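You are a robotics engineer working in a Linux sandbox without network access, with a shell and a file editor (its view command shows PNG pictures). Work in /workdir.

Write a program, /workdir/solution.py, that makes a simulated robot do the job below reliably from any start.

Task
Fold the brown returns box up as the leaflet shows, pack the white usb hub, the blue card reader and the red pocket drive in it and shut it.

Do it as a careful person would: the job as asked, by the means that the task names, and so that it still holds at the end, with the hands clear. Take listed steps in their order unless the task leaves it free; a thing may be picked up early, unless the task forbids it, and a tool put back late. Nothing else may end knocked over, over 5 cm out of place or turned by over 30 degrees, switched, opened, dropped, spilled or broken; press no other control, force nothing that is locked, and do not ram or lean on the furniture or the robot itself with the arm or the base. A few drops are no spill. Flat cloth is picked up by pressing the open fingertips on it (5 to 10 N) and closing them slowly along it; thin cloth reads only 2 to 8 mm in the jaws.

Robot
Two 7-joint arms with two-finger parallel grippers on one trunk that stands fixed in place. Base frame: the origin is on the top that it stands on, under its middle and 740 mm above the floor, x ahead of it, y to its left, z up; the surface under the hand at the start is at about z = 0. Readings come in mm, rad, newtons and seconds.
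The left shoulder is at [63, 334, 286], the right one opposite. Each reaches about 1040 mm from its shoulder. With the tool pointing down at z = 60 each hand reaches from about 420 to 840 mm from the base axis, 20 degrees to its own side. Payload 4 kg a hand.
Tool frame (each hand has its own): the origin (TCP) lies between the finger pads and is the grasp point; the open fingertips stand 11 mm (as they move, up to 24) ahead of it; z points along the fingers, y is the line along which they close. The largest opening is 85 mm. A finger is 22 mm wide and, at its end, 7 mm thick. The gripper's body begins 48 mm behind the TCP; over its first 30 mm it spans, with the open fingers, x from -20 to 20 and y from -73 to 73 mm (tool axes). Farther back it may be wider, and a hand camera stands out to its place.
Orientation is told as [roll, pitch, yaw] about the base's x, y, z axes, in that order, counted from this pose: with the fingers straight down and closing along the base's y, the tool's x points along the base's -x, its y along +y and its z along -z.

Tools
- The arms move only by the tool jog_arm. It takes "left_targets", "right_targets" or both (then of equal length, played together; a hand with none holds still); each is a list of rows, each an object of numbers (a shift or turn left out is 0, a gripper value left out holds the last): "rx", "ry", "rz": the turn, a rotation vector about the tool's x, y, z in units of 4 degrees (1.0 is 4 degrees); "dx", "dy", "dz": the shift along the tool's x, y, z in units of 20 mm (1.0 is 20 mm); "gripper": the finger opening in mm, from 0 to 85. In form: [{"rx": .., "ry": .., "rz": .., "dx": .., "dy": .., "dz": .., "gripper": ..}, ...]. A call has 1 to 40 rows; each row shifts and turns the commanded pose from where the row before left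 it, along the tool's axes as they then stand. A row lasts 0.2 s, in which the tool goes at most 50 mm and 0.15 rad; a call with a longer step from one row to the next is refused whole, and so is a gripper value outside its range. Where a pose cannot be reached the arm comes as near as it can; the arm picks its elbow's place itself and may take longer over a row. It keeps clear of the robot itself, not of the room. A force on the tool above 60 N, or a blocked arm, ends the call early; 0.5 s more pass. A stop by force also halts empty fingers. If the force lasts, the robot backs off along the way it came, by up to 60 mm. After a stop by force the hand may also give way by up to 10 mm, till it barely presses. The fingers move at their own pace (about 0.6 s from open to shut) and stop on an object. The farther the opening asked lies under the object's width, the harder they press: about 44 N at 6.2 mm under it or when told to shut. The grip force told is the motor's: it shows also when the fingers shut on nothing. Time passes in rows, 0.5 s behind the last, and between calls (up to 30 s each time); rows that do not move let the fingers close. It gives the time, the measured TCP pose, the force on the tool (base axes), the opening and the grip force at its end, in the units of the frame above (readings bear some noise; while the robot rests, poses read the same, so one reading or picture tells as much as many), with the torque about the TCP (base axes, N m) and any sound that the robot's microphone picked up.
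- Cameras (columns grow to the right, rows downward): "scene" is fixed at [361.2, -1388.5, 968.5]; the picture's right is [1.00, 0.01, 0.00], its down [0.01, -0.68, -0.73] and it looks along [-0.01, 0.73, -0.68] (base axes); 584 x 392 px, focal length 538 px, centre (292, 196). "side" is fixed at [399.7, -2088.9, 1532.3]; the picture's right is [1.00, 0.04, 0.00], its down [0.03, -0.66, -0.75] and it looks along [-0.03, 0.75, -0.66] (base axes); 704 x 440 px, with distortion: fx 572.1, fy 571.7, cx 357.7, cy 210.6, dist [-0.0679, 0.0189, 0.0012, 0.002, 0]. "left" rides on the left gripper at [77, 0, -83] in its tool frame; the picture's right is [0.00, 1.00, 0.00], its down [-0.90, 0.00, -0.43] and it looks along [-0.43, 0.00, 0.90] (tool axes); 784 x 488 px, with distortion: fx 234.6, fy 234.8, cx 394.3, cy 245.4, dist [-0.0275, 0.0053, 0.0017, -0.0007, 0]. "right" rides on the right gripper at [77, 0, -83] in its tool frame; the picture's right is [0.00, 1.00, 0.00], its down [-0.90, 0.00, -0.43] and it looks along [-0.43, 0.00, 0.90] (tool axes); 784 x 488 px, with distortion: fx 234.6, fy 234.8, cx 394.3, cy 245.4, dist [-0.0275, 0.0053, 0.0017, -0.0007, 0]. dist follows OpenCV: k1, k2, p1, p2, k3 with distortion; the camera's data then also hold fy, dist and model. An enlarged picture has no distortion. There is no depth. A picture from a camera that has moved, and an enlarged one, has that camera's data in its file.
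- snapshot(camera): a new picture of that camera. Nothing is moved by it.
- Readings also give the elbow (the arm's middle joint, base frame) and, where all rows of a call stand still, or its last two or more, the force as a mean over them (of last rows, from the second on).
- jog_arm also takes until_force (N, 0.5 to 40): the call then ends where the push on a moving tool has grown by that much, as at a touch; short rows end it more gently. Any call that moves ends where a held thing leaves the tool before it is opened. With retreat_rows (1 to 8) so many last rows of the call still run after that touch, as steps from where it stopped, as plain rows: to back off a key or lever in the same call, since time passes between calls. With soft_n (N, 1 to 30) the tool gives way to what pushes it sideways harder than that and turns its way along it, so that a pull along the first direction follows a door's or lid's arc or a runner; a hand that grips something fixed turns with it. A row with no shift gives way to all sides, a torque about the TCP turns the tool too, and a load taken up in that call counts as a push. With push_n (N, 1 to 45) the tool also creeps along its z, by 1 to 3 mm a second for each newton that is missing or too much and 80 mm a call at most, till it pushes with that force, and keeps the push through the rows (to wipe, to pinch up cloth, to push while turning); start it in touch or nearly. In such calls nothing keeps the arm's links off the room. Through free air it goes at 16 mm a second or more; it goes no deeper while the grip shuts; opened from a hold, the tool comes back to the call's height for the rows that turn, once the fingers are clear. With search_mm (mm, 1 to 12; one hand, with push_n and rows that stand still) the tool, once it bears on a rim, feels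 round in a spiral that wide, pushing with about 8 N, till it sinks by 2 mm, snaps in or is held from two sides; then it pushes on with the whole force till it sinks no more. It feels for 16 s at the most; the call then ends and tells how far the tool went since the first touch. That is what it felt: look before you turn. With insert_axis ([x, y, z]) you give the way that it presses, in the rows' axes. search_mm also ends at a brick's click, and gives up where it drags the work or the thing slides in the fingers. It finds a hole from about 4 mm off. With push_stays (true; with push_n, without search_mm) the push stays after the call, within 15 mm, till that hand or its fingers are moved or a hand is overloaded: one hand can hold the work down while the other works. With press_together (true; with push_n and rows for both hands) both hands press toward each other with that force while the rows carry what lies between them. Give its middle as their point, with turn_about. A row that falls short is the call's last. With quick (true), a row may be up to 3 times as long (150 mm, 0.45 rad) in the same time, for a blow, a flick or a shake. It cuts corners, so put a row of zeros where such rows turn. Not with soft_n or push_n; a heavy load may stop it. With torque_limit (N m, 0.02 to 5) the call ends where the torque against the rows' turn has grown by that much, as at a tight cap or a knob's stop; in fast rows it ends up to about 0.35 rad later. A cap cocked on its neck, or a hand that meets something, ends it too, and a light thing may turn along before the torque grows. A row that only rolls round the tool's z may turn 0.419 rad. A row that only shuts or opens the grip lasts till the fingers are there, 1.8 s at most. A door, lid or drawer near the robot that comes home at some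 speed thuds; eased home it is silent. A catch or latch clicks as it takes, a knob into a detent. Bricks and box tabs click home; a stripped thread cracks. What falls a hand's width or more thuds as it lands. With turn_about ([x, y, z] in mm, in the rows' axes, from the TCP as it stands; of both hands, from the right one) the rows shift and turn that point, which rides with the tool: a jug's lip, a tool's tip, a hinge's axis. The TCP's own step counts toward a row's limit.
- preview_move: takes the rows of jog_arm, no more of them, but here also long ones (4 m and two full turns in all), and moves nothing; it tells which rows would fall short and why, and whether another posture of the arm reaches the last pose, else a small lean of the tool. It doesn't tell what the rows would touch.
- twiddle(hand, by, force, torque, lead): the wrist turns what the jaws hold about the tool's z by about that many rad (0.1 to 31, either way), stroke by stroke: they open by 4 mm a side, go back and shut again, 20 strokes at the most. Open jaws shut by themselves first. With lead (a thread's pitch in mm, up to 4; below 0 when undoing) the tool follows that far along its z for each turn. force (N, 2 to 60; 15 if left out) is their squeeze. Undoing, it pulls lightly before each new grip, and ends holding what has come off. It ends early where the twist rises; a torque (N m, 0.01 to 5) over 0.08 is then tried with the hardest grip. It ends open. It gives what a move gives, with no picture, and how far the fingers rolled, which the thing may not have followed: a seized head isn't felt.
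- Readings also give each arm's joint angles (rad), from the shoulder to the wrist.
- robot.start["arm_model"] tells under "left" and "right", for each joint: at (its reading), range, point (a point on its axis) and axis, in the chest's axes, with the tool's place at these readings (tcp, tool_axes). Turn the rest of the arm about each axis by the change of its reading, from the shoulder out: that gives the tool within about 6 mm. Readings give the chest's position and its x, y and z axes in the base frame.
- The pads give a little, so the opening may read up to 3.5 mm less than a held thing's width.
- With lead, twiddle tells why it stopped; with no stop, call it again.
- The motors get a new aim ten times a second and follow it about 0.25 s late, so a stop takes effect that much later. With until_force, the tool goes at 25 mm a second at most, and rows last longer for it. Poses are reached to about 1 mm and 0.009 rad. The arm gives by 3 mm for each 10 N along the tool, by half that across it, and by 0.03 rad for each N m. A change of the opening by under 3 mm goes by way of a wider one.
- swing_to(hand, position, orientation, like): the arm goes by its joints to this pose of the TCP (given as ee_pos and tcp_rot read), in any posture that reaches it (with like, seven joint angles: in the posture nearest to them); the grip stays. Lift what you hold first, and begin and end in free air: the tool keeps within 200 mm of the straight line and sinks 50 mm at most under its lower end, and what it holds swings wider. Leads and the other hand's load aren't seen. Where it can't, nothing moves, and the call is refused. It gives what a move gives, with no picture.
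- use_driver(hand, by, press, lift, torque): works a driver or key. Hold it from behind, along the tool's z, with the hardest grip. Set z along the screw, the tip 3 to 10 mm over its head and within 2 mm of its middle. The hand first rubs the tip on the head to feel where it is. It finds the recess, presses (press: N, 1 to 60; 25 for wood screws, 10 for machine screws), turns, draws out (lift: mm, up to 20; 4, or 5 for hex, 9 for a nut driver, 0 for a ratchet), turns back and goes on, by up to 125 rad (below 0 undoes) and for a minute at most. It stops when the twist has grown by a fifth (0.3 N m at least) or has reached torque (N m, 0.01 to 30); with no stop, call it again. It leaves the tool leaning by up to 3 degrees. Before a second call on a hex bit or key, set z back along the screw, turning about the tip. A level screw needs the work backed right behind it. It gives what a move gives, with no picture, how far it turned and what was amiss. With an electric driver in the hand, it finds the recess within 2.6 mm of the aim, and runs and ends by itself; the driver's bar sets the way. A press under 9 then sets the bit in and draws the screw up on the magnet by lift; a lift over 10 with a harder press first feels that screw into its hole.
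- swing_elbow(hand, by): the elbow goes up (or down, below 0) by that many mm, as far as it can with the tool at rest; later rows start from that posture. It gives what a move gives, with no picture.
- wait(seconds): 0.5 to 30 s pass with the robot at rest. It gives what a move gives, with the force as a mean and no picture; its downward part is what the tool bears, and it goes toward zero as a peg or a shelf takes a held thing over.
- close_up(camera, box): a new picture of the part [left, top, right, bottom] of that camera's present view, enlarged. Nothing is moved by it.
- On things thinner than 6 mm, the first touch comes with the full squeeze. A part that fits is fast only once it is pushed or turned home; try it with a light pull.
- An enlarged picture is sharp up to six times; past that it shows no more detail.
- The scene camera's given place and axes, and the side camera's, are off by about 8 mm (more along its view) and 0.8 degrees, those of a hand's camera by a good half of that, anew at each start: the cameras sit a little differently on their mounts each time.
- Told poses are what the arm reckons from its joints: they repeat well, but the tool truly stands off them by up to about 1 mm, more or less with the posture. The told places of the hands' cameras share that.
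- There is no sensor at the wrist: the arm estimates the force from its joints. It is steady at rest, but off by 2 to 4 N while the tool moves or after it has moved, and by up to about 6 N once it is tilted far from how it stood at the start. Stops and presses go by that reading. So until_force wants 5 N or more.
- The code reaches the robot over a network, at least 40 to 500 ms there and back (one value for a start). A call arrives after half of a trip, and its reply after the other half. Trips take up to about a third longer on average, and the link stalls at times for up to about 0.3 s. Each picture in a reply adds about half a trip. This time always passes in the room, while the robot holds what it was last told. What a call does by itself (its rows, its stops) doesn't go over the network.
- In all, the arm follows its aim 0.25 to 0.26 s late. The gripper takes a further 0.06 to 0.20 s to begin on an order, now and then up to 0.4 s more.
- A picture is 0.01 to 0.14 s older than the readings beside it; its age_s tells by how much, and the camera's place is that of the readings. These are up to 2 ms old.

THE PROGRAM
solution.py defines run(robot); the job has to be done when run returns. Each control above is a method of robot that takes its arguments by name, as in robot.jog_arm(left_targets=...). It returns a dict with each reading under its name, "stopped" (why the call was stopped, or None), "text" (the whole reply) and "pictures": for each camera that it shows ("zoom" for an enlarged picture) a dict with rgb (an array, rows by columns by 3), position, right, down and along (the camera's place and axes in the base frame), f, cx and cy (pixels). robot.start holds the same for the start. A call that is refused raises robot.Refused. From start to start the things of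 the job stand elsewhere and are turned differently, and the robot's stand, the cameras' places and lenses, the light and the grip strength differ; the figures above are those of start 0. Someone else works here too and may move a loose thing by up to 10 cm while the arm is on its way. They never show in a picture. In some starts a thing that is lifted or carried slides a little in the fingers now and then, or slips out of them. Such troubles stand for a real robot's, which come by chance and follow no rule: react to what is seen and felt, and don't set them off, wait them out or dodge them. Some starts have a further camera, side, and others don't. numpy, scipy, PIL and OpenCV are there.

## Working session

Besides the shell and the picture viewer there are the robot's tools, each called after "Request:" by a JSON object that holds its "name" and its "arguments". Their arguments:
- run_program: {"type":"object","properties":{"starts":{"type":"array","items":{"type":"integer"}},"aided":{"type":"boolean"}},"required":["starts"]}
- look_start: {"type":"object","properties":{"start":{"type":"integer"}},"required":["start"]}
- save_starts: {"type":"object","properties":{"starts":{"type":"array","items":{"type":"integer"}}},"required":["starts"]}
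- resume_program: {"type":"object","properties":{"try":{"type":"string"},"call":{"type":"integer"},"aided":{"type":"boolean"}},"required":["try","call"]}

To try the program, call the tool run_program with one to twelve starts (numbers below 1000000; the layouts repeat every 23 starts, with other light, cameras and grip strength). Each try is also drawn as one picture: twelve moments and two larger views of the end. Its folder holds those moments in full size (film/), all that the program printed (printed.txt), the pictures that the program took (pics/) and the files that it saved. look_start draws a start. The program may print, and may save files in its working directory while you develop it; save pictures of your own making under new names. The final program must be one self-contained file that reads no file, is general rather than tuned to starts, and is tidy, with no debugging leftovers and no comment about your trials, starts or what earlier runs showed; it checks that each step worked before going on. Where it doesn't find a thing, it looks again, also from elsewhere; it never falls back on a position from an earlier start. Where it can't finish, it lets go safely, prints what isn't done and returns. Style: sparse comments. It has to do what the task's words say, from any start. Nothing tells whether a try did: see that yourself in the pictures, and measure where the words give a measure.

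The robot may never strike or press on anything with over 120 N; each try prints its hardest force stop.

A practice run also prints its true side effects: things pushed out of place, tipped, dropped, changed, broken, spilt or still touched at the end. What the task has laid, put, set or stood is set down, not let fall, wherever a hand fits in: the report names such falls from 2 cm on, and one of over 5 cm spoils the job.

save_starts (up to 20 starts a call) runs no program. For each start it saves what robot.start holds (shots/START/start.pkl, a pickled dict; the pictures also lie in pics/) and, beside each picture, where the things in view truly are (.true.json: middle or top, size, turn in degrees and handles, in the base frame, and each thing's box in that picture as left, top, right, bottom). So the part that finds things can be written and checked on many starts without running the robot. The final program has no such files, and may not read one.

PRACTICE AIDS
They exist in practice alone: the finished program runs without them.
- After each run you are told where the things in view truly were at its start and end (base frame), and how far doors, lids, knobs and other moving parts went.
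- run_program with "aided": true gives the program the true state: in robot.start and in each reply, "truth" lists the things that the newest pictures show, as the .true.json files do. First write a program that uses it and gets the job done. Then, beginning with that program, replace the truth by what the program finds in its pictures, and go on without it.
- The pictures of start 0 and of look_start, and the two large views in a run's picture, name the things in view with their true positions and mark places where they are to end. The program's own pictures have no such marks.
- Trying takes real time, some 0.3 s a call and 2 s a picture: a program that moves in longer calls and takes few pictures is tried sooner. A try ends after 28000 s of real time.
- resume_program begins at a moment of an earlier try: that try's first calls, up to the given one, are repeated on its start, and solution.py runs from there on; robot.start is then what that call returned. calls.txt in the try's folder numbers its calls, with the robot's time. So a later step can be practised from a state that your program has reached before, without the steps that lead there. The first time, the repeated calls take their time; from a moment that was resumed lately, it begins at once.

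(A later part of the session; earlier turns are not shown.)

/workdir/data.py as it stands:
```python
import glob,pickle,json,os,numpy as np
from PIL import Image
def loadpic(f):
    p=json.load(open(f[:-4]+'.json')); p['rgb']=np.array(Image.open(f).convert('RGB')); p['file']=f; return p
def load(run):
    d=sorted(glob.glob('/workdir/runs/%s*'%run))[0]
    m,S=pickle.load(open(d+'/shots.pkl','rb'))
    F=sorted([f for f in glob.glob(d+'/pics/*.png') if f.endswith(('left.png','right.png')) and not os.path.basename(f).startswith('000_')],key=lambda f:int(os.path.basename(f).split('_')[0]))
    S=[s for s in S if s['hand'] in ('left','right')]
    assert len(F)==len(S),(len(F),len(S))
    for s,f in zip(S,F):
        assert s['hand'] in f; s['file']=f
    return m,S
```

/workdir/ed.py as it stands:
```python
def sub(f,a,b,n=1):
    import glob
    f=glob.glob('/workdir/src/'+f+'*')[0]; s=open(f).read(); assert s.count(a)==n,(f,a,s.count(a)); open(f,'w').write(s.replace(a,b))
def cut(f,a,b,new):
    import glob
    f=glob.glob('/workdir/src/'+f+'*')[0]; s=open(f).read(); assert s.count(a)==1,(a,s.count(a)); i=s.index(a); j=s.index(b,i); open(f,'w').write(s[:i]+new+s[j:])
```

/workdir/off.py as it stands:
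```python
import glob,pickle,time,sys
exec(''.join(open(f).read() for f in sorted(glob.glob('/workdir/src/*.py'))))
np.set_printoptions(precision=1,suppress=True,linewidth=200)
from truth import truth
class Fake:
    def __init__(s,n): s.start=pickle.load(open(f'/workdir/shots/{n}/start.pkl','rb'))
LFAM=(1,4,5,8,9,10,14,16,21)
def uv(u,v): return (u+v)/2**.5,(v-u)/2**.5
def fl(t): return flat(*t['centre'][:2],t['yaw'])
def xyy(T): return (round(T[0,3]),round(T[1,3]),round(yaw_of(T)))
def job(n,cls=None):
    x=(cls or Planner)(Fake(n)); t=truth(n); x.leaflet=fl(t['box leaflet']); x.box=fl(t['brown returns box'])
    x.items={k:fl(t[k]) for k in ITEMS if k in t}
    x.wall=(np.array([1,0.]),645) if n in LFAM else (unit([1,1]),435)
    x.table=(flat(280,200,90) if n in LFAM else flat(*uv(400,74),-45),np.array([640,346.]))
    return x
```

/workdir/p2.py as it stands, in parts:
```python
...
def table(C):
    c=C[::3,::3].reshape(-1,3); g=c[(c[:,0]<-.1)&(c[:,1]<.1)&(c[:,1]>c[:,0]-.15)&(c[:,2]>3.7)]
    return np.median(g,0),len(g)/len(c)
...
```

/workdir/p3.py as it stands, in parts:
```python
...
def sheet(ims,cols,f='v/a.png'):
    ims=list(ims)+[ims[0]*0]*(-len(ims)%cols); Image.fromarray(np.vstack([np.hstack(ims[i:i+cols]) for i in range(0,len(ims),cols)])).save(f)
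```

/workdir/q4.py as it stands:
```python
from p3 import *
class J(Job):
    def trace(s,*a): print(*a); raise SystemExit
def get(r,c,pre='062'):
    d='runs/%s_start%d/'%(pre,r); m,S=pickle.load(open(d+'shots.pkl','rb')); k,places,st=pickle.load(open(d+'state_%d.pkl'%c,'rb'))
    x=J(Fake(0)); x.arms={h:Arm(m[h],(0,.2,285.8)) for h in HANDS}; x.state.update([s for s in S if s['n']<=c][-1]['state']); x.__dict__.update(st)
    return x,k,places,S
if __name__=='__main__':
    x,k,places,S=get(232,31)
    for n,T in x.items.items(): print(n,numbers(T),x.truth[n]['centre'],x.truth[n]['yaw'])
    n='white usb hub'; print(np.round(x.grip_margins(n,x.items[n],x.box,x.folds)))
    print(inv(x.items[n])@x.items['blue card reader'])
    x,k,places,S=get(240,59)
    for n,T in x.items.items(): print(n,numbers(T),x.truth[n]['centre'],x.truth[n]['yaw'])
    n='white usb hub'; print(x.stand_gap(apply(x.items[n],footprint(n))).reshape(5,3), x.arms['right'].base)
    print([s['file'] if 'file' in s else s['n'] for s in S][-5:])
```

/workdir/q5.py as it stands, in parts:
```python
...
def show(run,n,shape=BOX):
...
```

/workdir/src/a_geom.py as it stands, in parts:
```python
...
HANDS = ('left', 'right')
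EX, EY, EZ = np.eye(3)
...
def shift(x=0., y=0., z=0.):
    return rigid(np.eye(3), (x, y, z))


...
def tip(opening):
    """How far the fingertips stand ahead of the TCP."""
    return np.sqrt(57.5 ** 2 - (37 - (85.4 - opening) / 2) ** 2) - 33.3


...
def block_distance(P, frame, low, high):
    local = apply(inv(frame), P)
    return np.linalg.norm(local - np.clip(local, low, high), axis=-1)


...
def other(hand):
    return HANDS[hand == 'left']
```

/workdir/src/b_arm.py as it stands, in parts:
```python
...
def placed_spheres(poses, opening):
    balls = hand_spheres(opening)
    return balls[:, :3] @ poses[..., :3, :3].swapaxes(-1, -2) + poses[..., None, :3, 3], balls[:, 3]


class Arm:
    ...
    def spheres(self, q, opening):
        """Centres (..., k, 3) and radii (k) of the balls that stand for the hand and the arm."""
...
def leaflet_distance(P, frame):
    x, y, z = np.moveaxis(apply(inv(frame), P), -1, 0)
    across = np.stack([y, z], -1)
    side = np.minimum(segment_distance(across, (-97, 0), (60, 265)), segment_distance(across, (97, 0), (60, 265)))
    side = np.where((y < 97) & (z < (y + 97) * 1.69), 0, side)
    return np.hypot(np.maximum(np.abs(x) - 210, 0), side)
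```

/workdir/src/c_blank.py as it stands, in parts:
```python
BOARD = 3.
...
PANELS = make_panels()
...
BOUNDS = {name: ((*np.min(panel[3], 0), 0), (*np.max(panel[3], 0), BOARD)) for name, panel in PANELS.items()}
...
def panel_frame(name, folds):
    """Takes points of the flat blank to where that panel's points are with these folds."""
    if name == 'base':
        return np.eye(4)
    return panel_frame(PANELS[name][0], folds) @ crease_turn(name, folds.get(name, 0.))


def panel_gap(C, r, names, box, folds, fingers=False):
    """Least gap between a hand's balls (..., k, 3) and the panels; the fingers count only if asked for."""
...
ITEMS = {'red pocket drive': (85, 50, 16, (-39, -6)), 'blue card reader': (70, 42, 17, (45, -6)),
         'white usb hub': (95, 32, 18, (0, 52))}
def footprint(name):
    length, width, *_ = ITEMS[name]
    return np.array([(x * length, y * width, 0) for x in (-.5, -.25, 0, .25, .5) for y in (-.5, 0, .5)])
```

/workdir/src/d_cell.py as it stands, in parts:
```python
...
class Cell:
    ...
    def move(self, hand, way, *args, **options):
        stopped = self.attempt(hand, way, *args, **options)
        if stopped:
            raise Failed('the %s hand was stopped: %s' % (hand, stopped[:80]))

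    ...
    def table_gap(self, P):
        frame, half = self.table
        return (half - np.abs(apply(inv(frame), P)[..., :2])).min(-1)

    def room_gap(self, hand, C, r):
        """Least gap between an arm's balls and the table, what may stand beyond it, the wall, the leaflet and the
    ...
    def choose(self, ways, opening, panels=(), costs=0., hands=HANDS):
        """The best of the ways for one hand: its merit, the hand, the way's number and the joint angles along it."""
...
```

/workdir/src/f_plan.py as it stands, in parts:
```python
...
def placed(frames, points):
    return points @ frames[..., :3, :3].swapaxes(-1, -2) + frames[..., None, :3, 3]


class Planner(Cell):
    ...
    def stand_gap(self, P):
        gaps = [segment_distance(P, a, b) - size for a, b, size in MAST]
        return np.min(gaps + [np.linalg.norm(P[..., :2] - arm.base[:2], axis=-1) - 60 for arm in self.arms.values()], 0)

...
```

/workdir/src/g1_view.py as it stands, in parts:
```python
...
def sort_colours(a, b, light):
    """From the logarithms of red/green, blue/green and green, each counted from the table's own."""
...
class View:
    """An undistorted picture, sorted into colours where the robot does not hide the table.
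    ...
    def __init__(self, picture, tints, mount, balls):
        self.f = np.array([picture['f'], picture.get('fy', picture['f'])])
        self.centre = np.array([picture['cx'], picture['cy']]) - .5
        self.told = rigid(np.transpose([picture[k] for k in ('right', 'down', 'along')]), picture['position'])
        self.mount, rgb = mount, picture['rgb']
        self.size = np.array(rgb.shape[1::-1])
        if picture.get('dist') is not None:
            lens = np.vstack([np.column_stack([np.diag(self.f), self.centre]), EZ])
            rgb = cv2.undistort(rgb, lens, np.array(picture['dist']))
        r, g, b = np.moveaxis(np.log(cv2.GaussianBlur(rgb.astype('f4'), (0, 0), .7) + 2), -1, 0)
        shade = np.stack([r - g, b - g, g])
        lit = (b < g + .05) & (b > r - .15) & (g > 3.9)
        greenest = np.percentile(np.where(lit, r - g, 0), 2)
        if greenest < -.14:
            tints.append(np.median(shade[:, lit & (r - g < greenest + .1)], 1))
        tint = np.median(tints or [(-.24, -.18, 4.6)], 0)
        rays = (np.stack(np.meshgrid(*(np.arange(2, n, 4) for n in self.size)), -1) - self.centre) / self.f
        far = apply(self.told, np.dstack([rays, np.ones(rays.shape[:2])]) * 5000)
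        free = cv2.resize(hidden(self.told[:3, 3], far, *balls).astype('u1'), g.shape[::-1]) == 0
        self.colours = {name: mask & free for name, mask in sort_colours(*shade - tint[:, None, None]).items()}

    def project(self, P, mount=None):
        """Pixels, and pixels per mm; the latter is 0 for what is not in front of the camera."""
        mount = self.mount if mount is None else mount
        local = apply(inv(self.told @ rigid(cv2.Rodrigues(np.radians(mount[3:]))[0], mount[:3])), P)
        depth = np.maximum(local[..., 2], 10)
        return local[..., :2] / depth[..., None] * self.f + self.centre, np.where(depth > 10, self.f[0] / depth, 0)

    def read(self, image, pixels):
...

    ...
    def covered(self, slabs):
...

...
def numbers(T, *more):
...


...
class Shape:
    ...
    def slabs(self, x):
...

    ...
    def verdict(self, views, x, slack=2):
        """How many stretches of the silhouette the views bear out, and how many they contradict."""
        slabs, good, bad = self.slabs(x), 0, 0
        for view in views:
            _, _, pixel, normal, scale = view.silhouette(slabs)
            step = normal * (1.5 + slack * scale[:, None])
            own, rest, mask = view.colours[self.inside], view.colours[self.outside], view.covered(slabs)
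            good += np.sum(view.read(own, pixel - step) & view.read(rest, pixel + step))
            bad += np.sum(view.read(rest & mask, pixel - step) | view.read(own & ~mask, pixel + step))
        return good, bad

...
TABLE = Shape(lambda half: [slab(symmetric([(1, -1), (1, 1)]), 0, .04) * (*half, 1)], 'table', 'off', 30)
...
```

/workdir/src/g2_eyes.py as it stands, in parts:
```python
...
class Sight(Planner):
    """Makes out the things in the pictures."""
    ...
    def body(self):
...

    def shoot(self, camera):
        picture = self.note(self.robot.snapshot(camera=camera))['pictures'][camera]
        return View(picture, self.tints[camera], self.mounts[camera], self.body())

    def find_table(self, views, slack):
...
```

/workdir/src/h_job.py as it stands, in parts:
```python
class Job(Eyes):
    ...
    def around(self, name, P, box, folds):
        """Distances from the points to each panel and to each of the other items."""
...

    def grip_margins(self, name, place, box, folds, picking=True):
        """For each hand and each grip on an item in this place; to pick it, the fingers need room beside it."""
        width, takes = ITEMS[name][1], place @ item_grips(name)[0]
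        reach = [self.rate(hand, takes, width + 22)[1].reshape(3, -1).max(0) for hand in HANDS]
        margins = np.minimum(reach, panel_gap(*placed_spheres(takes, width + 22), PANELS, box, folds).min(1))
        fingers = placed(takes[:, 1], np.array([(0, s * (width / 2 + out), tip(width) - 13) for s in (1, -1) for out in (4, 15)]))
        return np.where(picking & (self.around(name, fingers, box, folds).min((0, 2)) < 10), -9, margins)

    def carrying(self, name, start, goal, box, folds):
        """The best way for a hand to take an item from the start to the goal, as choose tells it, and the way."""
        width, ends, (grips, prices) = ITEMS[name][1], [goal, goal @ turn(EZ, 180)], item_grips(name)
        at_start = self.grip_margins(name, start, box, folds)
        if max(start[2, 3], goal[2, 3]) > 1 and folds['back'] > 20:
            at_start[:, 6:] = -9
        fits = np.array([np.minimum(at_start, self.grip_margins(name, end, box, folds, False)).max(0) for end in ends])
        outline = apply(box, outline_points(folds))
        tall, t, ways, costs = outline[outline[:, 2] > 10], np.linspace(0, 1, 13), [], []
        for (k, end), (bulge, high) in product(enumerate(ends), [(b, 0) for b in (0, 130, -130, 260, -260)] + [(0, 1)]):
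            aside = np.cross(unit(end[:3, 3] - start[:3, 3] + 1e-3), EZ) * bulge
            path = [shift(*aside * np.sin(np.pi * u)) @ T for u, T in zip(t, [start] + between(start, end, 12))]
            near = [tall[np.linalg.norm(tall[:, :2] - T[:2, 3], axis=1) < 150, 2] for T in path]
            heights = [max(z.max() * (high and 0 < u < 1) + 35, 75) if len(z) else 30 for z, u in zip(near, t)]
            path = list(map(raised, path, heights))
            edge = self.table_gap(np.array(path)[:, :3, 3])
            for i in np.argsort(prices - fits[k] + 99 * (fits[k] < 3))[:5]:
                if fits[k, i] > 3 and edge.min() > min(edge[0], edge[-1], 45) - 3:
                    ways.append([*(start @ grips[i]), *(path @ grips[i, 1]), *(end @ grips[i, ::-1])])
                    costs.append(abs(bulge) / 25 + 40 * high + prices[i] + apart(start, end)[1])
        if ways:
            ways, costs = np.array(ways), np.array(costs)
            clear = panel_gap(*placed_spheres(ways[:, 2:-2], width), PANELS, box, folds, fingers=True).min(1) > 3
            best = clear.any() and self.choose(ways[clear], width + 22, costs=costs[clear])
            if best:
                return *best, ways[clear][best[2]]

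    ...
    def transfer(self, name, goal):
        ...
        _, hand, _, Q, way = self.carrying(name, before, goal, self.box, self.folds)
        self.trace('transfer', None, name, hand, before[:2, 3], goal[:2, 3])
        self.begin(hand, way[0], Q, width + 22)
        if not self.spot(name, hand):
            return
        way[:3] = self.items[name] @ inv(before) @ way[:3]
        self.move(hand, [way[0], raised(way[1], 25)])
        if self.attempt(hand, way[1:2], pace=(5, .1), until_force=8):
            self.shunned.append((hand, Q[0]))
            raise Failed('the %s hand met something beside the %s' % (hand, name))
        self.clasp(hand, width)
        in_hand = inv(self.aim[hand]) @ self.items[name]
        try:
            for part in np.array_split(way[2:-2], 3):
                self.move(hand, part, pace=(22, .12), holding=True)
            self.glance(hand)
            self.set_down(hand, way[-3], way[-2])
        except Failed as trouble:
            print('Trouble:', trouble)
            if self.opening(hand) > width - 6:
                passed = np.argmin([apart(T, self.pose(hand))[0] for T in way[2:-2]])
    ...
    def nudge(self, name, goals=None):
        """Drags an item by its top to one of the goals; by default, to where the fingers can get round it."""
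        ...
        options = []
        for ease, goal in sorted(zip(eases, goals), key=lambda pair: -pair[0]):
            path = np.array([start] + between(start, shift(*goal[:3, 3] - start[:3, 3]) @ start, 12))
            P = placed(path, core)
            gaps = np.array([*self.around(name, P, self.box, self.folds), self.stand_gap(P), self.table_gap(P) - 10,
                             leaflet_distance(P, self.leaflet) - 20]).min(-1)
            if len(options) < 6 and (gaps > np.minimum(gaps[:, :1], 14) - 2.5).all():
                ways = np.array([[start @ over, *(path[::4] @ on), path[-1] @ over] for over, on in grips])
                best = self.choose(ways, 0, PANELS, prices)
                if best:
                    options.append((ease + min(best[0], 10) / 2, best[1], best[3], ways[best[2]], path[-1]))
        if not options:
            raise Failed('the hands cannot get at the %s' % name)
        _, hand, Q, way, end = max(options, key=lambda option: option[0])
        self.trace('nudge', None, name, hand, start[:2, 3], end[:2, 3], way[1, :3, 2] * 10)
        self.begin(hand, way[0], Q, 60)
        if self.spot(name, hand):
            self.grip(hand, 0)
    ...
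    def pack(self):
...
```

```bash
cd /workdir && W=200 ./lg 068_start252 473 490 | grep drift;  W=200 ./lg 068_start252 | grep -E 'surveyed|plan|transfer|leaflet' | cut -c1-180; ls runs/068_start252/pics | tail -50 | tr '\n' ' '; cat mont.py; W=150 ./lg 068_start258 540 670 | grep -E 'glance|look'
```

```text
#478 drift 5.0 mm 0.1 deg over 64 mm 0 deg transfer [-0.4 1. -0.2 1.2 -0.2 0.8 1.3]
#479 drift 5.3 mm 0.1 deg over 25 mm 0 deg pack [-0.4 1. -0.2 1.2 -0.2 0.8 1.3]
#480 drift 5.4 mm 0.1 deg over 0 mm 0 deg grip [-0.4 1. -0.2 1.2 -0.2 0.8 1.3]
#481 drift 5.2 mm 0.4 deg over 185 mm 53 deg transfer [-0.4 0.9 -0.4 1.4 -0. 0.9 1.8]
#6 calibrate: box err[2.3 -1.9 0.6] wall (array([0.7, 0.7]), 405.75441518150717) leaflet err[2.7 -1.7 -0.7]
#21 surveyed table (346 -221 45.4) [347.5 648.6] wall (array([0.7, 0.7]), 443.4864990414946) leaflet err[-1.0 1.6 0.1] err[0.5 2.2 -0.0] err[0.6 1.6 1.8] err[2.4 -0.1 0.1]
#21 plan (439 -494 52.9) (268 -333 -157.1)
#21 transfer red pocket drive right [ 559.5 -425.8] [ 645. -329.3]
#36 transfer blue card reader right [ 448.6 -488.4] [ 563. -754.1]
#43 drift 5.6 mm 1.1 deg over 100 mm 32 deg transfer [-0.7 0.8 -0.3 1.7 0.3 0.8 2.2]
#51 transfer white usb hub right [ 477.4 -635.1] [ 716.6 -456.1]
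#58 drift 4.1 mm 0.5 deg over 108 mm 20 deg transfer [-0.4 0.8 0.1 1.4 -0.1 0.9 2. ]
#85 calibrate: box err[-1.6 -0.8 0.4] wall (array([0.7, 0.7]), 443.4864990414946) leaflet err[-1.0 1.6 0.1]
#442 transfer red pocket drive right [ 643.3 -329.7] [ 301.3 -308.9]
#446 drift 4.5 mm 1.7 deg over 64 mm 0 deg transfer [-0.1 1.1 -0. 0.8 -0.2 1.4 -0.6]
#449 drift 4.1 mm 1.7 deg over 139 mm 24 deg transfer [-0.1 0.8 -0.1 1.3 -0. 1.3 -0.3]
#457 transfer blue card reader right [ 562.6 -751.1] [ 224.3 -342.4]
#462 drift 4.8 mm 1.1 deg over 64 mm 0 deg transfer [-0.9 1.1 -0.1 0.9 -0.3 1.2 -1.4]
#465 drift 5.8 mm 0.9 deg over 292 mm 53 deg transfer [-0.5 1. -0.3 1.1 -0.1 1.2 -1. ]
#473 transfer white usb hub right [ 714.1 -451.6] [ 288.7 -377.6]
#478 drift 5.0 mm 0.1 deg over 64 mm 0 deg transfer [-0.4 1. -0.2 1.2 -0.2 0.8 1.3]
#481 drift 5.2 mm 0.4 deg over 185 mm 53 deg transfer [-0.4 0.9 -0.4 1.4 -0. 0.9 1.8]
570_right.json 570_right.png 572_right.json 572_right.png 574_right.json 574_right.png 577_left.json 577_left.png 580_right.json 580_right.png 584_right.json 584_right.png 589_right.json 589_right.png 592_right.json 592_right.png 594_right.json 594_right.png 596_left.json 596_left.png 598_right.json 598_right.png 600_left.json 600_left.png 603_right.json 603_right.png 606_right.json 606_right.png 608_right.json 608_right.png 610_right.json 610_right.png 614_right.json 614_right.png 618_right.json 618_right.png 621_right.json 621_right.png 625_right.json 625_right.png 628_right.json 628_right.png 631_right.json 631_right.png 634_left.json 634_left.png 637_right.json 637_right.png 641_right.json 641_right.png import sys
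from PIL import Image, ImageDraw
def mont(out,files,cols=2,size=None):
    ims=[Image.open(f).convert('RGB') for f in files]
    w,h=size or (max(i.size[0] for i in ims),max(i.size[1] for i in ims))
    rows=(len(ims)+cols-1)//cols
    W=Image.new('RGB',(w*cols,h*rows))
    for k,(i,f) in enumerate(zip(ims,files)):
        s=min(w/i.size[0],h/i.size[1])
        if size: i=i.resize((int(i.size[0]*s),int(i.size[1]*s)),Image.LANCZOS)
        ImageDraw.Draw(i).text((3,3),f.split('/')[-1],fill=(255,255,0))
        W.paste(i,(w*(k%cols),h*(k//cols)))
    W.save(out)
if __name__=='__main__':
    a=sys.argv
    size=None
    if 'x' in a[3] and a[3][0].isdigit() and '.' not in a[3]:
        size=tuple(map(int,a[3].split('x'))); files=a[4:]
    else: files=a[3:]
    mont(a[1],files,int(a[2]),size)
#546 look err[0.5 -1.0 -0.4] (193, 1) wing- 93/92 ear+- 82/90 | true (322 -316 7.0) wing-=92
#550 glance NO r held err[0.5 -1.0 -0.4] (107, 25)
#554 look err[0.7 -1.2 -0.4] (194, 1) ear+- 81/90 | true (322 -316 7.0) 
#558 glance NO r held err[0.7 -1.2 -0.4] (104, 27)
#562 look err[0.7 -1.2 -0.3] (193, 0) ear+- 81/90 | true (322 -316 7.0) 
#566 glance NO r held err[0.7 -1.2 -0.3] (108, 22)
#570 look err[0.6 -1.1 -0.4] (192, 0) ear+- 81/90 | true (322 -316 7.0) 
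#574 glance r err[0.9 -1.5 -0.5] held err[0.6 -1.1 -0.4] (107, 20)
#575 glance l err[-1.3 1.6 -0.2] held err[0.6 -1.1 -0.4] (31, 0)
#580 glance l err[-1.8 1.6 -0.4] held err[-0.4 -1.1 -0.4] (31, 0)
#594 look err[0.4 -0.7 -0.5] (188, 0) flap 69/69 ear+- 81/90 | true (330 -317 8.0) flap=69
#598 glance r err[1.7 -0.4 -0.3] held err[0.4 -0.7 -0.5] (103, 0)
#599 glance l err[-1.9 0.4 -0.5] held err[0.4 -0.7 -0.5] (61, 0)
#602 glance l err[-1.9 -0.1 -0.6] held err[0.4 -0.7 -0.5] (61, 0)
#616 look err[1.0 -1.8 -0.7] (218, 0) back 42/43 lid 13/14 ear+- 83/90 | true (330 -318 8.0) back=43 lid=14
#627 glance l err[-0.3 0.1 -0.8] held err[1.0 -1.8 -0.7] (74, 1)
#643 glance r err[2.1 -0.8 -0.5] held err[1.0 -1.8 -0.7] (72, 0)
#660 glance NO l held err[1.0 -1.8 -0.7] (36, 22)
#669 look err[1.3 -1.5 -0.6] (223, 0) ear+- 84/90 | true (330 -318 8.0) 
```

```bash
cd /workdir && cat q5.py; python3 - <<'E'
import pickle,numpy as np
m,S=pickle.load(open('runs/068_start252/shots.pkl','rb'))
for s in S:
    if 455<s['n']<500: 
        t=s['truth']; print(s['n'],s['hand'],t['box leaflet']['centre'],t['box leaflet']['yaw'],t['brown returns box']['centre'][:2],s['why'][-2:])
import os; print(sorted(os.listdir('runs/068_start252/pics'))[:8])
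E
sed -n 478,490p runs/068_start252/calls.txt
```

```text
from p3 import *
def show(run,n,shape=BOX):
    m,S=load(run); x=Sight(Fake(0)); x.arms={h:Arm(m[h],(0,.2,285.8)) for h in HANDS}
    s=[s for s in S if s['n']==n][0]; x.state.update(s['state']); x.box,x.folds=s['box'],s['folds']
    v=View(loadpic(s['file']),s['tint'],s['mount'],x.body()); v.file=s['file']
    im=draw(v,shape,x.box_numbers(),1); slabs=shape.slabs(x.box_numbers())
    _,_,px,nm,sc=v.silhouette(slabs); step=nm*(1.5+5*sc[:,None]); own,rest,mask=v.colours['card'],v.colours['table'],v.covered(slabs)
    for q,a,b in zip(px,v.read(rest&mask,px-step),v.read(own&~mask,px+step)):
        if a or b: cv2.circle(im,tuple(q.astype(int)),4,(255,0,255) if a else (0,255,255),1)
    return im
if __name__=='__main__':
    sheet([show('067_start'+a.split('@')[0],int(a.split('@')[1])) for a in sys.argv[1:]],2)
457 right [420.0, -53.0, 133.0] -55.0 [270.0, -329.0] ['spot', 'spot']
461 right [420.0, -53.0, 133.0] -55.0 [270.0, -329.0] ['spot', 'spot']
468 right [420.0, -53.0, 133.0] -55.0 [270.0, -329.0] ['glance', 'glance']
473 right [420.0, -53.0, 133.0] -55.0 [270.0, -329.0] ['spot', 'spot']
477 right [420.0, -53.0, 133.0] -55.0 [270.0, -329.0] ['spot', 'spot']
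484 right [371.0, -83.0, 133.0] -70.0 [222.0, -361.0] ['glance', 'glance']
490 right [505.0, -173.0, 133.0] -123.0 [222.0, -361.0] ['<genexpr>', 'hover']
495 right [505.0, -173.0, 133.0] -123.0 [222.0, -361.0] ['<genexpr>', 'hover']
499 right [505.0, -173.0, 133.0] -123.0 [222.0, -361.0] ['<genexpr>', 'hover']
['000_left.json', '000_left.png', '000_right.json', '000_right.png', '000_scene.json', '000_scene.png', '000_side.json', '000_side.png']
478 1327.3 s jog_arm
479 1329.0 s jog_arm
480 1330.4 s jog_arm
481 1333.7 s jog_arm
482 1336.3 s jog_arm
483 1339.2 s jog_arm
484 1339.5 s snapshot
485 1342.0 s jog_arm
486 1344.3 s jog_arm
487 1345.3 s jog_arm
488 1350.6 s swing_to
489 1352.0 s jog_arm
490 1352.2 s snapshot
```

```bash
cd /workdir && cat > /tmp/q.py <<'E'
import os,sys; os.chdir('/workdir'); sys.path.insert(0,'.')
from q4 import *
x,k,places,S=get(252,442,'068')
s=[s for s in S if s['n']==473][0]; x.state.update(s['state']); x.items=dict(s['items']); x.box=s['box']; x.folds=s['folds']
n='white usb hub'; slot=x.box@shift(*ITEMS[n][3],BOARD)
merit,hand,i,Q,way=x.carrying(n,x.items[n],slot,x.box,x.folds)
print(merit,hand,i)
for T,q in zip(way,Q):
    C,r=x.arms[hand].spheres(q,54); d=leaflet_distance(C,x.leaflet)-r
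    print(T[:3,3].round(),T[:3,2].round(2),q.round(2),d.min().round(),d.argmin())
for c in (477,484):
    s=[s for s in S if s['n']==c][0]; print(c,s['state']['right_joint angles'],s['state']['right_ee_pos'])
E
python3 /tmp/q.py; python3 mont.py v/a.png 2 600x375 runs/068_start252/pics/$(python3 -c "
import pickle,os
m,S=pickle.load(open('runs/068_start252/shots.pkl','rb'))
P=sorted(f for f in os.listdir('runs/068_start252/pics') if f.endswith('png') and not f.startswith('000'))
i=[k for k,s in enumerate(S) if s['n']==477][0]
print(P[i], 'runs/068_start252/pics/'+P[i+1])")
```

```text
-11.61733000825198 right 0
[ 696. -470.  115.] [ 0.2  0.2 -0.9] [-0.4  0.9 -0.2  1.2 -0.2  0.9  1.3] 228.0 12
[ 709. -457.   28.] [ 0.2  0.2 -0.9] [-0.4  1.  -0.2  1.2 -0.2  0.8  1.3] 223.0 12
[ 709. -457.   58.] [ 0.2  0.2 -0.9] [-0.4  1.  -0.2  1.2 -0.2  0.8  1.3] 223.0 12
[ 681. -418.   58.] [ 0.2  0.3 -0.9] [-0.4  1.  -0.2  1.3 -0.2  0.9  1.4] 182.0 12
[ 652. -382.   59.] [ 0.1  0.3 -0.9] [-0.4  0.9 -0.3  1.3 -0.1  0.9  1.6] 144.0 5
[ 623. -350.   59.] [ 0.   0.3 -0.9] [-0.4  0.9 -0.3  1.4 -0.1  0.9  1.7] 93.0 5
[ 593. -323.   59.] [-0.1  0.3 -0.9] [-0.4  0.9 -0.4  1.4 -0.   0.9  1.9] 48.0 5
[ 561. -304.   59.] [-0.1  0.3 -0.9] [-0.4  0.9 -0.4  1.5  0.   1.   2. ] 18.0 5
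[ 528. -292.   60.] [-0.2  0.3 -0.9] [-0.4  0.9 -0.5  1.5  0.1  1.   2.1] 29.0 5
[ 493. -289.  105.] [-0.2  0.2 -0.9] [-0.4  0.8 -0.5  1.6  0.1  1.1  2.3] 7.0 13
[ 456. -295.  105.] [-0.3  0.2 -0.9] [-0.4  0.8 -0.6  1.6  0.2  1.1  2.4] 22.0 14
[ 418. -307.  105.] [-0.3  0.1 -0.9] [-0.4  0.7 -0.6  1.8  0.3  1.1  2.5] 58.0 15
[ 378. -326.  106.] [-0.3  0.  -0.9] [-0.5  0.7 -0.7  1.9  0.4  1.1  2.7] 100.0 15
[ 337. -349.  106.] [-0.3 -0.1 -0.9] [-0.5  0.6 -0.7  2.   0.5  1.1  2.8] 128.0 7
[ 295. -375.  106.] [-0.3 -0.1 -0.9] [-0.6  0.6 -0.8  2.2  0.6  1.   3. ] 164.0 7
[ 295. -375.   31.] [-0.3 -0.1 -0.9] [-0.5  0.7 -0.6  2.2  0.8  0.8  2.8] 126.0 7
[ 312. -367.  118.] [-0.3 -0.1 -0.9] [-0.6  0.6 -0.8  2.1  0.5  1.1  3. ] 155.0 7
477 [-0.452, 0.894, -0.171, 1.173, -0.23, 0.951, 1.272] [696.0, -470.3, 114.6]
484 [-0.66, 0.63, -0.915, 2.164, 0.635, 1.058, 2.859] [294.7, -375.0, 105.5]
```

```bash
cd /workdir && sed -i "s/show('067_start'+a.split/show(os.environ.get('R','068')+'_start'+a.split/; 1s/^/import os\n/; s/1.5+5\*sc/1.5+10*sc/" q5.py && python3 q5.py 258@550 258@660 256@521 256@508
```

```text
(no output)
```

View /workdir/v/a.png

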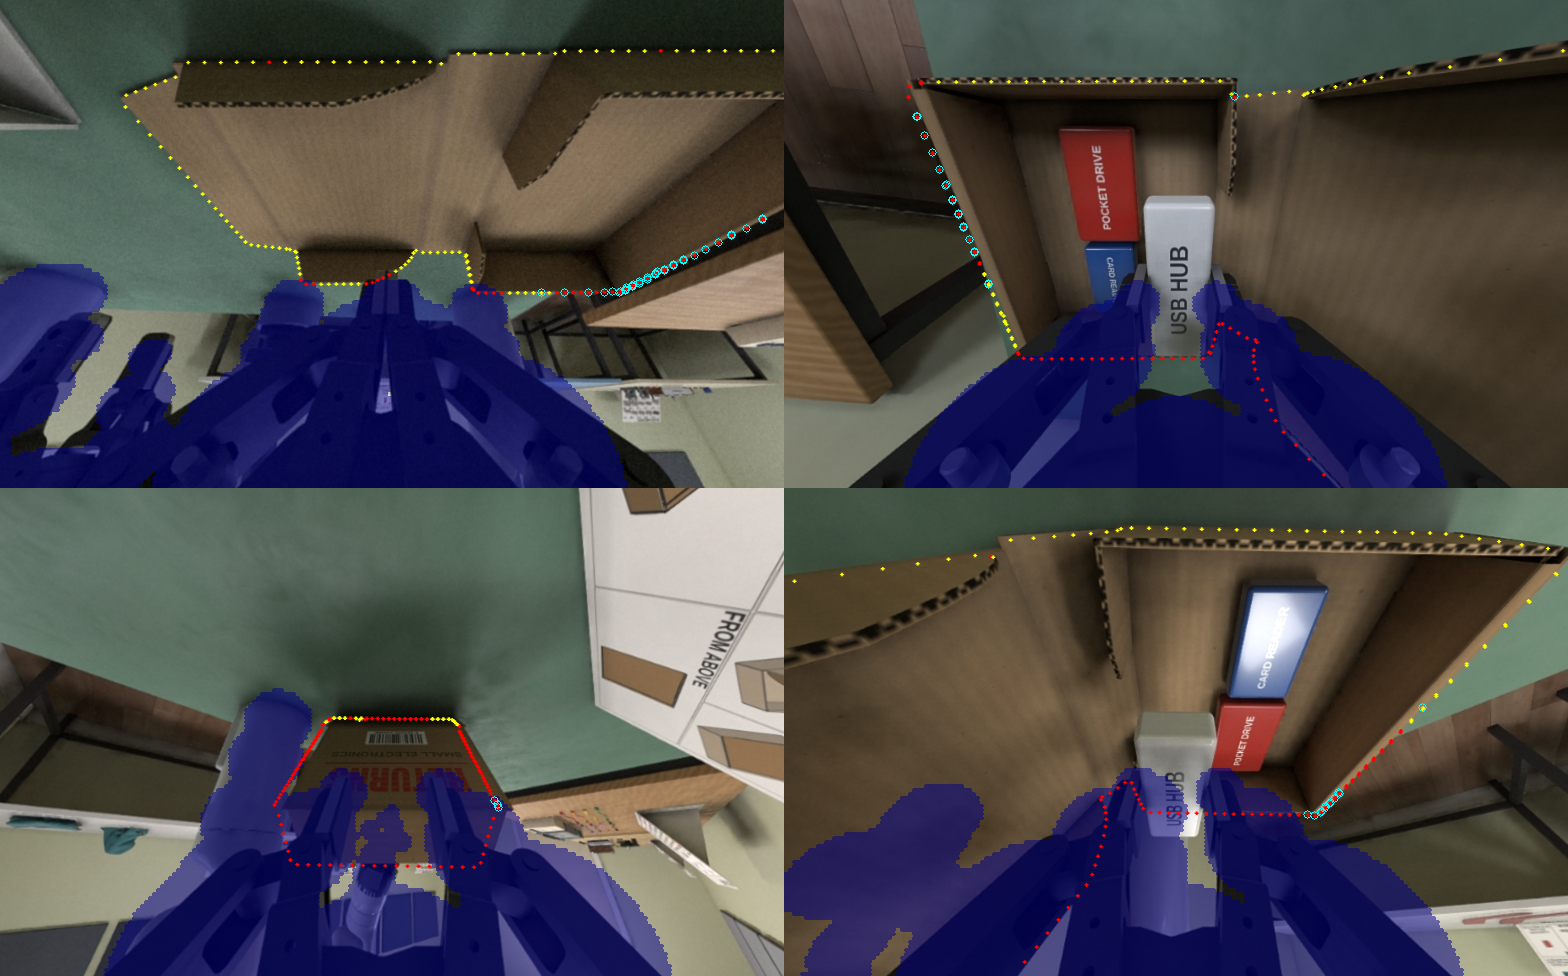

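```bash
cd /workdir && cat > /tmp/q.py <<'E'
import os,sys; os.chdir('/workdir'); sys.path.insert(0,'.')
from q4 import *
from q5 import show
for r,c,n,shot in ((261,533,'white usb hub',536),(267,545,'blue card reader',548)):
    x,k,places,S=get(r,c,'068')
    slot=x.box@shift(*ITEMS[n][3],BOARD)
    merit,hand,i,Q,way=x.carrying(n,x.items[n],slot,x.box,x.folds)
    print(r,merit,hand,i,'table',numbers(x.table[0]),x.table[1],'wall',x.wall)
    for T,q in list(zip(way,Q))[:2]:
        C,rr=x.arms[hand].spheres(q,ITEMS[n][1]+22)
        print(T[:3,3].round(),T[:3,2].round(2),T[:3,0].round(2),q.round(2),x.room_gap(hand,C,rr),panel_gap(C[:16],rr[:16],PANELS,x.box,x.folds),panel_gap(C[:16],rr[:16],PANELS,x.box,x.folds,True))
        print(np.round(np.min([block_distance(C[:16],x.box@panel_frame(p,x.folds),*BOUNDS[p]) for p in PANELS],0)-rr[:16]))
        print((C[:,2]-rr).round())
    for s in S:
        if c<=s['n']<=shot: print(s['n'],s['state'][hand+'_joint angles'],s['state'][hand+'_ee_pos'],s['state'][other(hand)+'_ee_pos'])
sheet([show('068_start261',536),show('068_start267',548)],2)
E
python3 /tmp/q.py; W=260 ./lg 068_start261 535 541; W=260 ./lg 068_start267 547 553
```

```text
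261 23.365913873464265 right 16 table [291.4 149.4  -0.1] [348.7 646.8] wall (array([ 1., -0.]), 649.8284650018977)
[ 499. -366.  115.] [ 0.   0.3 -0.9] [-0.  -0.9 -0.3] [-0.5  0.6 -0.2  1.8 -0.3  0.9 -1.1] 81.96308661176909 97.96422385922736 33.884337961688416
[108. 132. 169. 210. 254. 154. 163. 150. 214. 203.  85. 101. 121.  44.  60.  83.]
[151. 175. 211. 251. 293. 155. 183. 199. 228. 228.  96. 115. 137.  96. 114. 137. 236. 294. 352. 407. 466. 524. 579. 537. 492. 448. 403. 359. -32.  33. 110. 174.]
[ 499. -347.   28.] [ 0.   0.3 -0.9] [-0.  -0.9 -0.3] [-0.4  0.8 -0.2  1.8 -0.3  0.7 -1.1] 65.20916451171365 10.187877192844702 -17.280481434770877
[ 35.  51.  84. 125. 168.  93.  91.  71. 138. 122.  71.  70.  75.   9.  -7.  -5.]
[ 64.  88. 124. 164. 207.  68.  97. 112. 141. 141.   9.  28.  50.   9.  28.  50. 236. 287. 337. 385. 436. 487. 534. 484. 431. 378. 325. 272. -32.  33. 110. 174.]
533 [0.515, -0.265, -0.009, 2.059, 0.073, 1.229, -0.541] [271.7, -230.4, 315.8] [476.5, 27.6, 367.7]
536 [-0.435, 0.621, -0.176, 1.756, -0.302, 0.892, -1.094] [498.7, -365.6, 114.5] [476.5, 27.5, 367.8]
267 15.55349224589794 left 1 table [289.4 202.6   0.3] [347.4 647.7] wall (array([1., 0.]), 647.8485343144305)
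[297. 280. 114.] [-0.3 -0.1 -0.9] [-0.9 -0.3  0.3] [-0.5  0.5 -0.7  2.1  0.2  0.9  2.5] 75.48433089473718 93.65527488709358 32.19578038449836
[ 99. 121. 155. 195. 237. 165. 171. 114. 218. 209.  82.  95. 110.  42.  59.  79.]
[150. 174. 210. 250. 292. 212. 220. 167. 265. 265.  97. 116. 136.  97. 116. 136. 236. 298. 361. 419. 482. 544. 603. 556. 507. 457. 407. 358. -32.  33. 110. 174.]
[279. 274.  27.] [-0.3 -0.1 -0.9] [-0.9 -0.3  0.3] [-0.3  0.7 -0.5  2.3  0.3  0.6  2.3] 46.80794087106118 7.443382277885242 -25.543912762355205
[ 25.  40.  72. 110. 151.  89.  92.  30. 138. 124.  71.  68.  67.   2. -16.  -8.]
[ 63.  87. 123. 163. 206. 125. 133.  80. 178. 178.  10.  29.  49.  10.  29.  49. 236. 290. 344. 395. 449. 503. 554. 500. 443. 385. 328. 271. -32.  33. 110. 174.]
545 [-1.047, -0.372, -0.012, 2.119, -0.129, 1.321, 1.065] [186.1, 463.7, 316.1] [347.8, -23.2, 505.7]
548 [-0.023, 0.421, -0.089, 2.161, -0.122, 0.887, -0.302] [297.1, 279.2, 113.4] [347.8, -23.2, 505.6]
#536 spot white True err[-2.7 0.8 0.1] (42, 2)
Trouble: the right hand met something beside the white usb hub
#548 spot blue True err[0.9 0.9 -0.6] (36, 0)
Trouble: the left hand met something beside the blue card reader
```

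View /workdir/v/a.png

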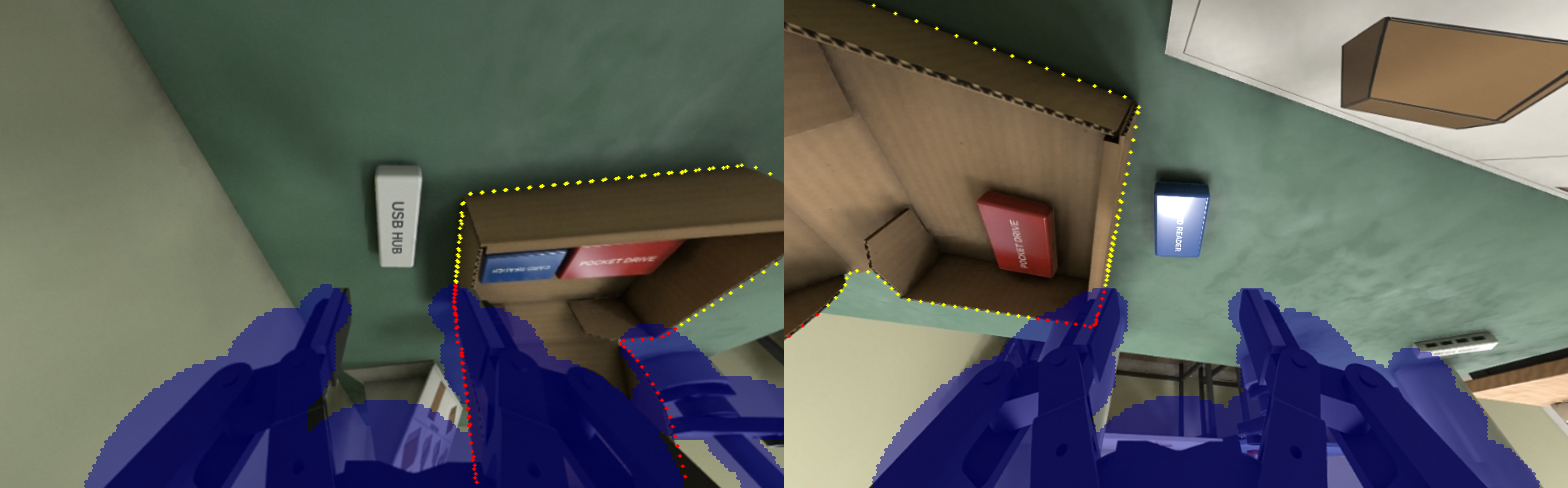

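```bash
cd /workdir && cat > /tmp/q.py <<'E'
import os,sys; os.chdir('/workdir'); sys.path.insert(0,'.')
from p3 import *
m,S=load('068_start262'); x=Sight(Fake(0)); x.arms={h:Arm(m[h],(0,.2,285.8)) for h in HANDS}
ims=[]
for s in S:
    x.state.update(s['state']); pic=loadpic(s['file']); tint=list(s['tint'])
    v=View(pic,tint,s['mount'],x.body()); out=[]
    rgb=pic['rgb']
    if pic.get('dist') is not None: rgb=cv2.undistort(rgb,np.vstack([np.column_stack([np.diag(v.f),v.centre]),EZ]),np.array(pic['dist']))
    r,g,b=np.moveaxis(np.log(cv2.GaussianBlur(rgb.astype('f4'),(0,0),1.5)+2),-1,0); t=np.median(tint,0)
    for n in ITEMS:
        P=np.array(S[0]['truth'][n]['centre'])+8*EZ; p,sc=v.project(P)
        if sc>0 and (0<p).all() and (p<v.size-1).all():
            u,w=p.astype(int); out.append('%s (%d %d) %.2f %.2f %.2f %d'%(n[:3],u,w,r[w,u]-g[w,u]-t[0],b[w,u]-g[w,u]-t[1],g[w,u]-t[2],v.colours[n.split()[0]][w,u]))
    print(s['n'],s['hand'],np.round(t,2).tolist(),out, s['table'] and (numbers(s['table'][0]).round().tolist(),s['table'][1].round().tolist()))
    if s['n'] in (S[10]['n'],S[11]['n']): ims.append(rgb)
sheet(ims,2)
E
python3 /tmp/q.py | cut -c1-230 | head -16
```

```text
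numpy/_core/fromnumeric.py:3860: RuntimeWarning: Mean of empty slice.
  return _methods._mean(a, axis=axis, dtype=dtype,
numpy/_core/_methods.py:144: RuntimeWarning: invalid value encountered in scalar divide
  ret = ret.dtype.type(ret / rcount)
Traceback (most recent call last):
  File "/tmp/q.py", line 14, in <module>
    u,w=p.astype(int); out.append('%s (%d %d) %.2f %.2f %.2f %d'%(n[:3],u,w,r[w,u]-g[w,u]-t[0],b[w,u]-g[w,u]-t[1],g[w,u]-t[2],v.colours[n.split()[0]][w,u]))
                                                                                          ~^^^
IndexError: invalid index to scalar variable.
```

View /workdir/v/a.png

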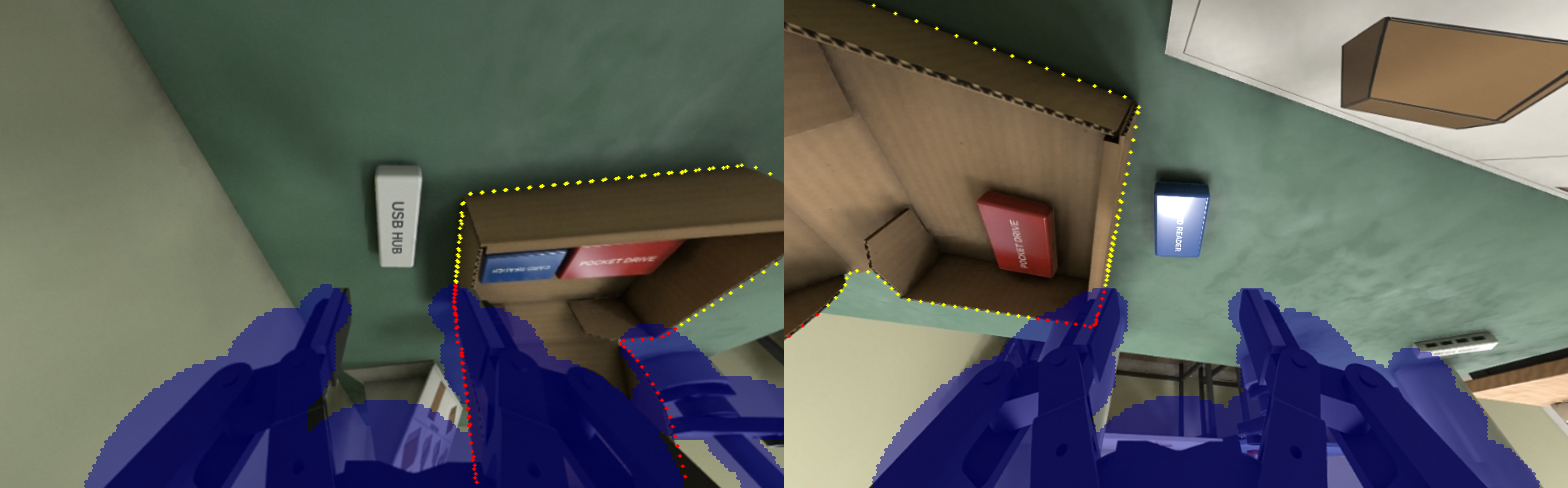

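```bash
cd /workdir && cat > /tmp/e.py <<'E'
import sys; sys.path.insert(0,'/workdir')
from ed import *
# floor beyond the table is no evidence
sub('g1',"        self.colours = {name: mask & free for name, mask in sort_colours(*shade - tint[:, None, None]).items()}\n",
 "        self.colours = {name: mask & free for name, mask in sort_colours(*shade - tint[:, None, None]).items()}\n        self.over_table = free\n")
sub('g1',"view.read(own & ~mask, pixel + step))","view.read(own & ~mask & view.over_table, pixel + step))")
sub('g2',"        return View(picture, self.tints[camera], self.mounts[camera], self.body())\n",
"""        view = View(picture, self.tints[camera], self.mounts[camera], self.body())
        if self.table:
            view.over_table = view.covered(TABLE.slabs(numbers(self.table[0], *self.table[1] - 15)))
        return view
""")
# knuckles
sub('h_','''    def grip_margins(self, name,''','''    def knuckle_gap(self, name, poses, opening, box, folds):
        C, r = placed_spheres(poses, opening)
        return (self.around(name, C[..., r > 15, :], box, folds) - r[r > 15]).min((0, -1))

    def grip_margins(self, name,''')
cut('h_',"        fingers = placed(takes[:, 1]","    def carrying",'''        if not picking:
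            return margins
        margins = np.minimum(margins, 2 + 2 * self.knuckle_gap(name, takes, width + 22, box, folds).min(1))
        fingers = placed(takes[:, 1], np.array([(0, s * (width / 2 + out), tip(width) - 13) for s in (1, -1) for out in (4, 15)]))
        return np.where(self.around(name, fingers, box, folds).min((0, 2)) < 10, -9, margins)

''')
sub('h_',"                best = self.choose(ways, 0, PANELS, prices)\n","""                tight = np.maximum(0, 5 - self.knuckle_gap(name, ways, 0, self.box, self.folds).min(1))
                best = self.choose(ways, 0, PANELS, prices + 4 * tight)
""")
sub('h_',"            self.shunned.append((hand, Q[0]))\n","""            self.shunned.append((hand, Q[0]))
            if len(self.shunned) > 1:
                self.move(hand, way[:1])
                self.nudge(name)
""")
# carried item against leaflet and stand
sub('h_',"            edge = self.table_gap(np.array(path)[:, :3, 3])\n","""            P = placed(np.array(path), footprint(name))
            gaps = np.min([self.table_gap(P.mean(1)) - 10, leaflet_distance(P, self.leaflet).min(1), self.stand_gap(P).min(1)], 0)
""")
sub('h_',"edge.min() > min(edge[0], edge[-1], 45) - 3","gaps.min() > min(gaps[0], gaps[-1], 35) - 3")
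sub('h_',"""            clear = panel_gap(*placed_spheres(ways[:, 2:-2], width), PANELS, box, folds, fingers=True).min(1) > 3
""","""            C, r = placed_spheres(ways[:, 2:-2], width)
            clear = panel_gap(C, r, PANELS, box, folds, fingers=True).min(1) > 3
            costs += 2 * np.maximum(0, 25 - (leaflet_distance(C, self.leaflet) - r).min((1, 2)))
""")
E
python3 /tmp/e.py && ./m eyes && cat > /tmp/q2.py <<'E'
import os,sys; os.chdir('/workdir'); sys.path.insert(0,'.')
from q4 import *
for r,c,n,sh in ((261,533,'white usb hub',0),(267,545,'blue card reader',0),(252,442,'white usb hub',473)):
    x,k,places,S=get(r,c,'068')
    if sh: s=[s for s in S if s['n']==sh][0]; x.state.update(s['state']); x.items=dict(s['items'])
    slot=x.box@shift(*ITEMS[n][3],BOARD)
    b=x.carrying(n,x.items[n],slot,x.box,x.folds)
    print(r,x.grip_margins(n,x.items[n],x.box,x.folds).max(),b and (b[0],b[1],b[4][2:-2:2,:3,3].round().tolist()))
    if not b:
        try: x.pack()
        except SystemExit: pass
E
python3 /tmp/q2.py; sed -i 's/t=np.median(tint,0)/t=np.median(tint or [(-.24,-.18,4.6)],0)/' /tmp/q.py; python3 /tmp/q.py | cut -c1-200 | head -14
```

```text
261 29.32575964484232 None
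transfer None white usb hub right [ 498.9 -339.8] [ 501.9 -297.8]
267 11.582781996588892 None
transfer None blue card reader right [273.1 271.4] [222.  194.6]
252 35.0 (-19.147711423828007, 'right', [[709.0, -457.0, 58.0], [641.0, -446.0, 59.0], [573.0, -434.0, 231.0], [505.0, -420.0, 270.0], [437.0, -406.0, 270.0], [367.0, -390.0, 271.0], [295.0, -375.0, 106.0]])
4 right [-0.24, -0.18, 4.6] ['red (340 142) 1.29 -0.08 -0.63 1', 'blu (418 143) -0.04 0.55 -0.41 1'] None
5 left [-0.2800000011920929, -0.20000000298023224, 4.480000019073486] ['red (162 148) 1.42 -0.05 -0.80 1', 'blu (237 149) -0.37 0.73 -0.36 1'] NoneTraceback (most recent call last):
  File "/tmp/q.py", line 14, in <module>
    u,w=p.astype(int); out.append('%s (%d %d) %.2f %.2f %.2f %d'%(n[:3],u,w,r[w,u]-g[w,u]-t[0],b[w,u]-g[w,u]-t[1],g[w,u]-t[2],v.colours[n.split()[0]][w,u]))
                                                                                                                              ~~~~~~~~~^^^^^^^^^^^^^^
KeyError: 'white'
```

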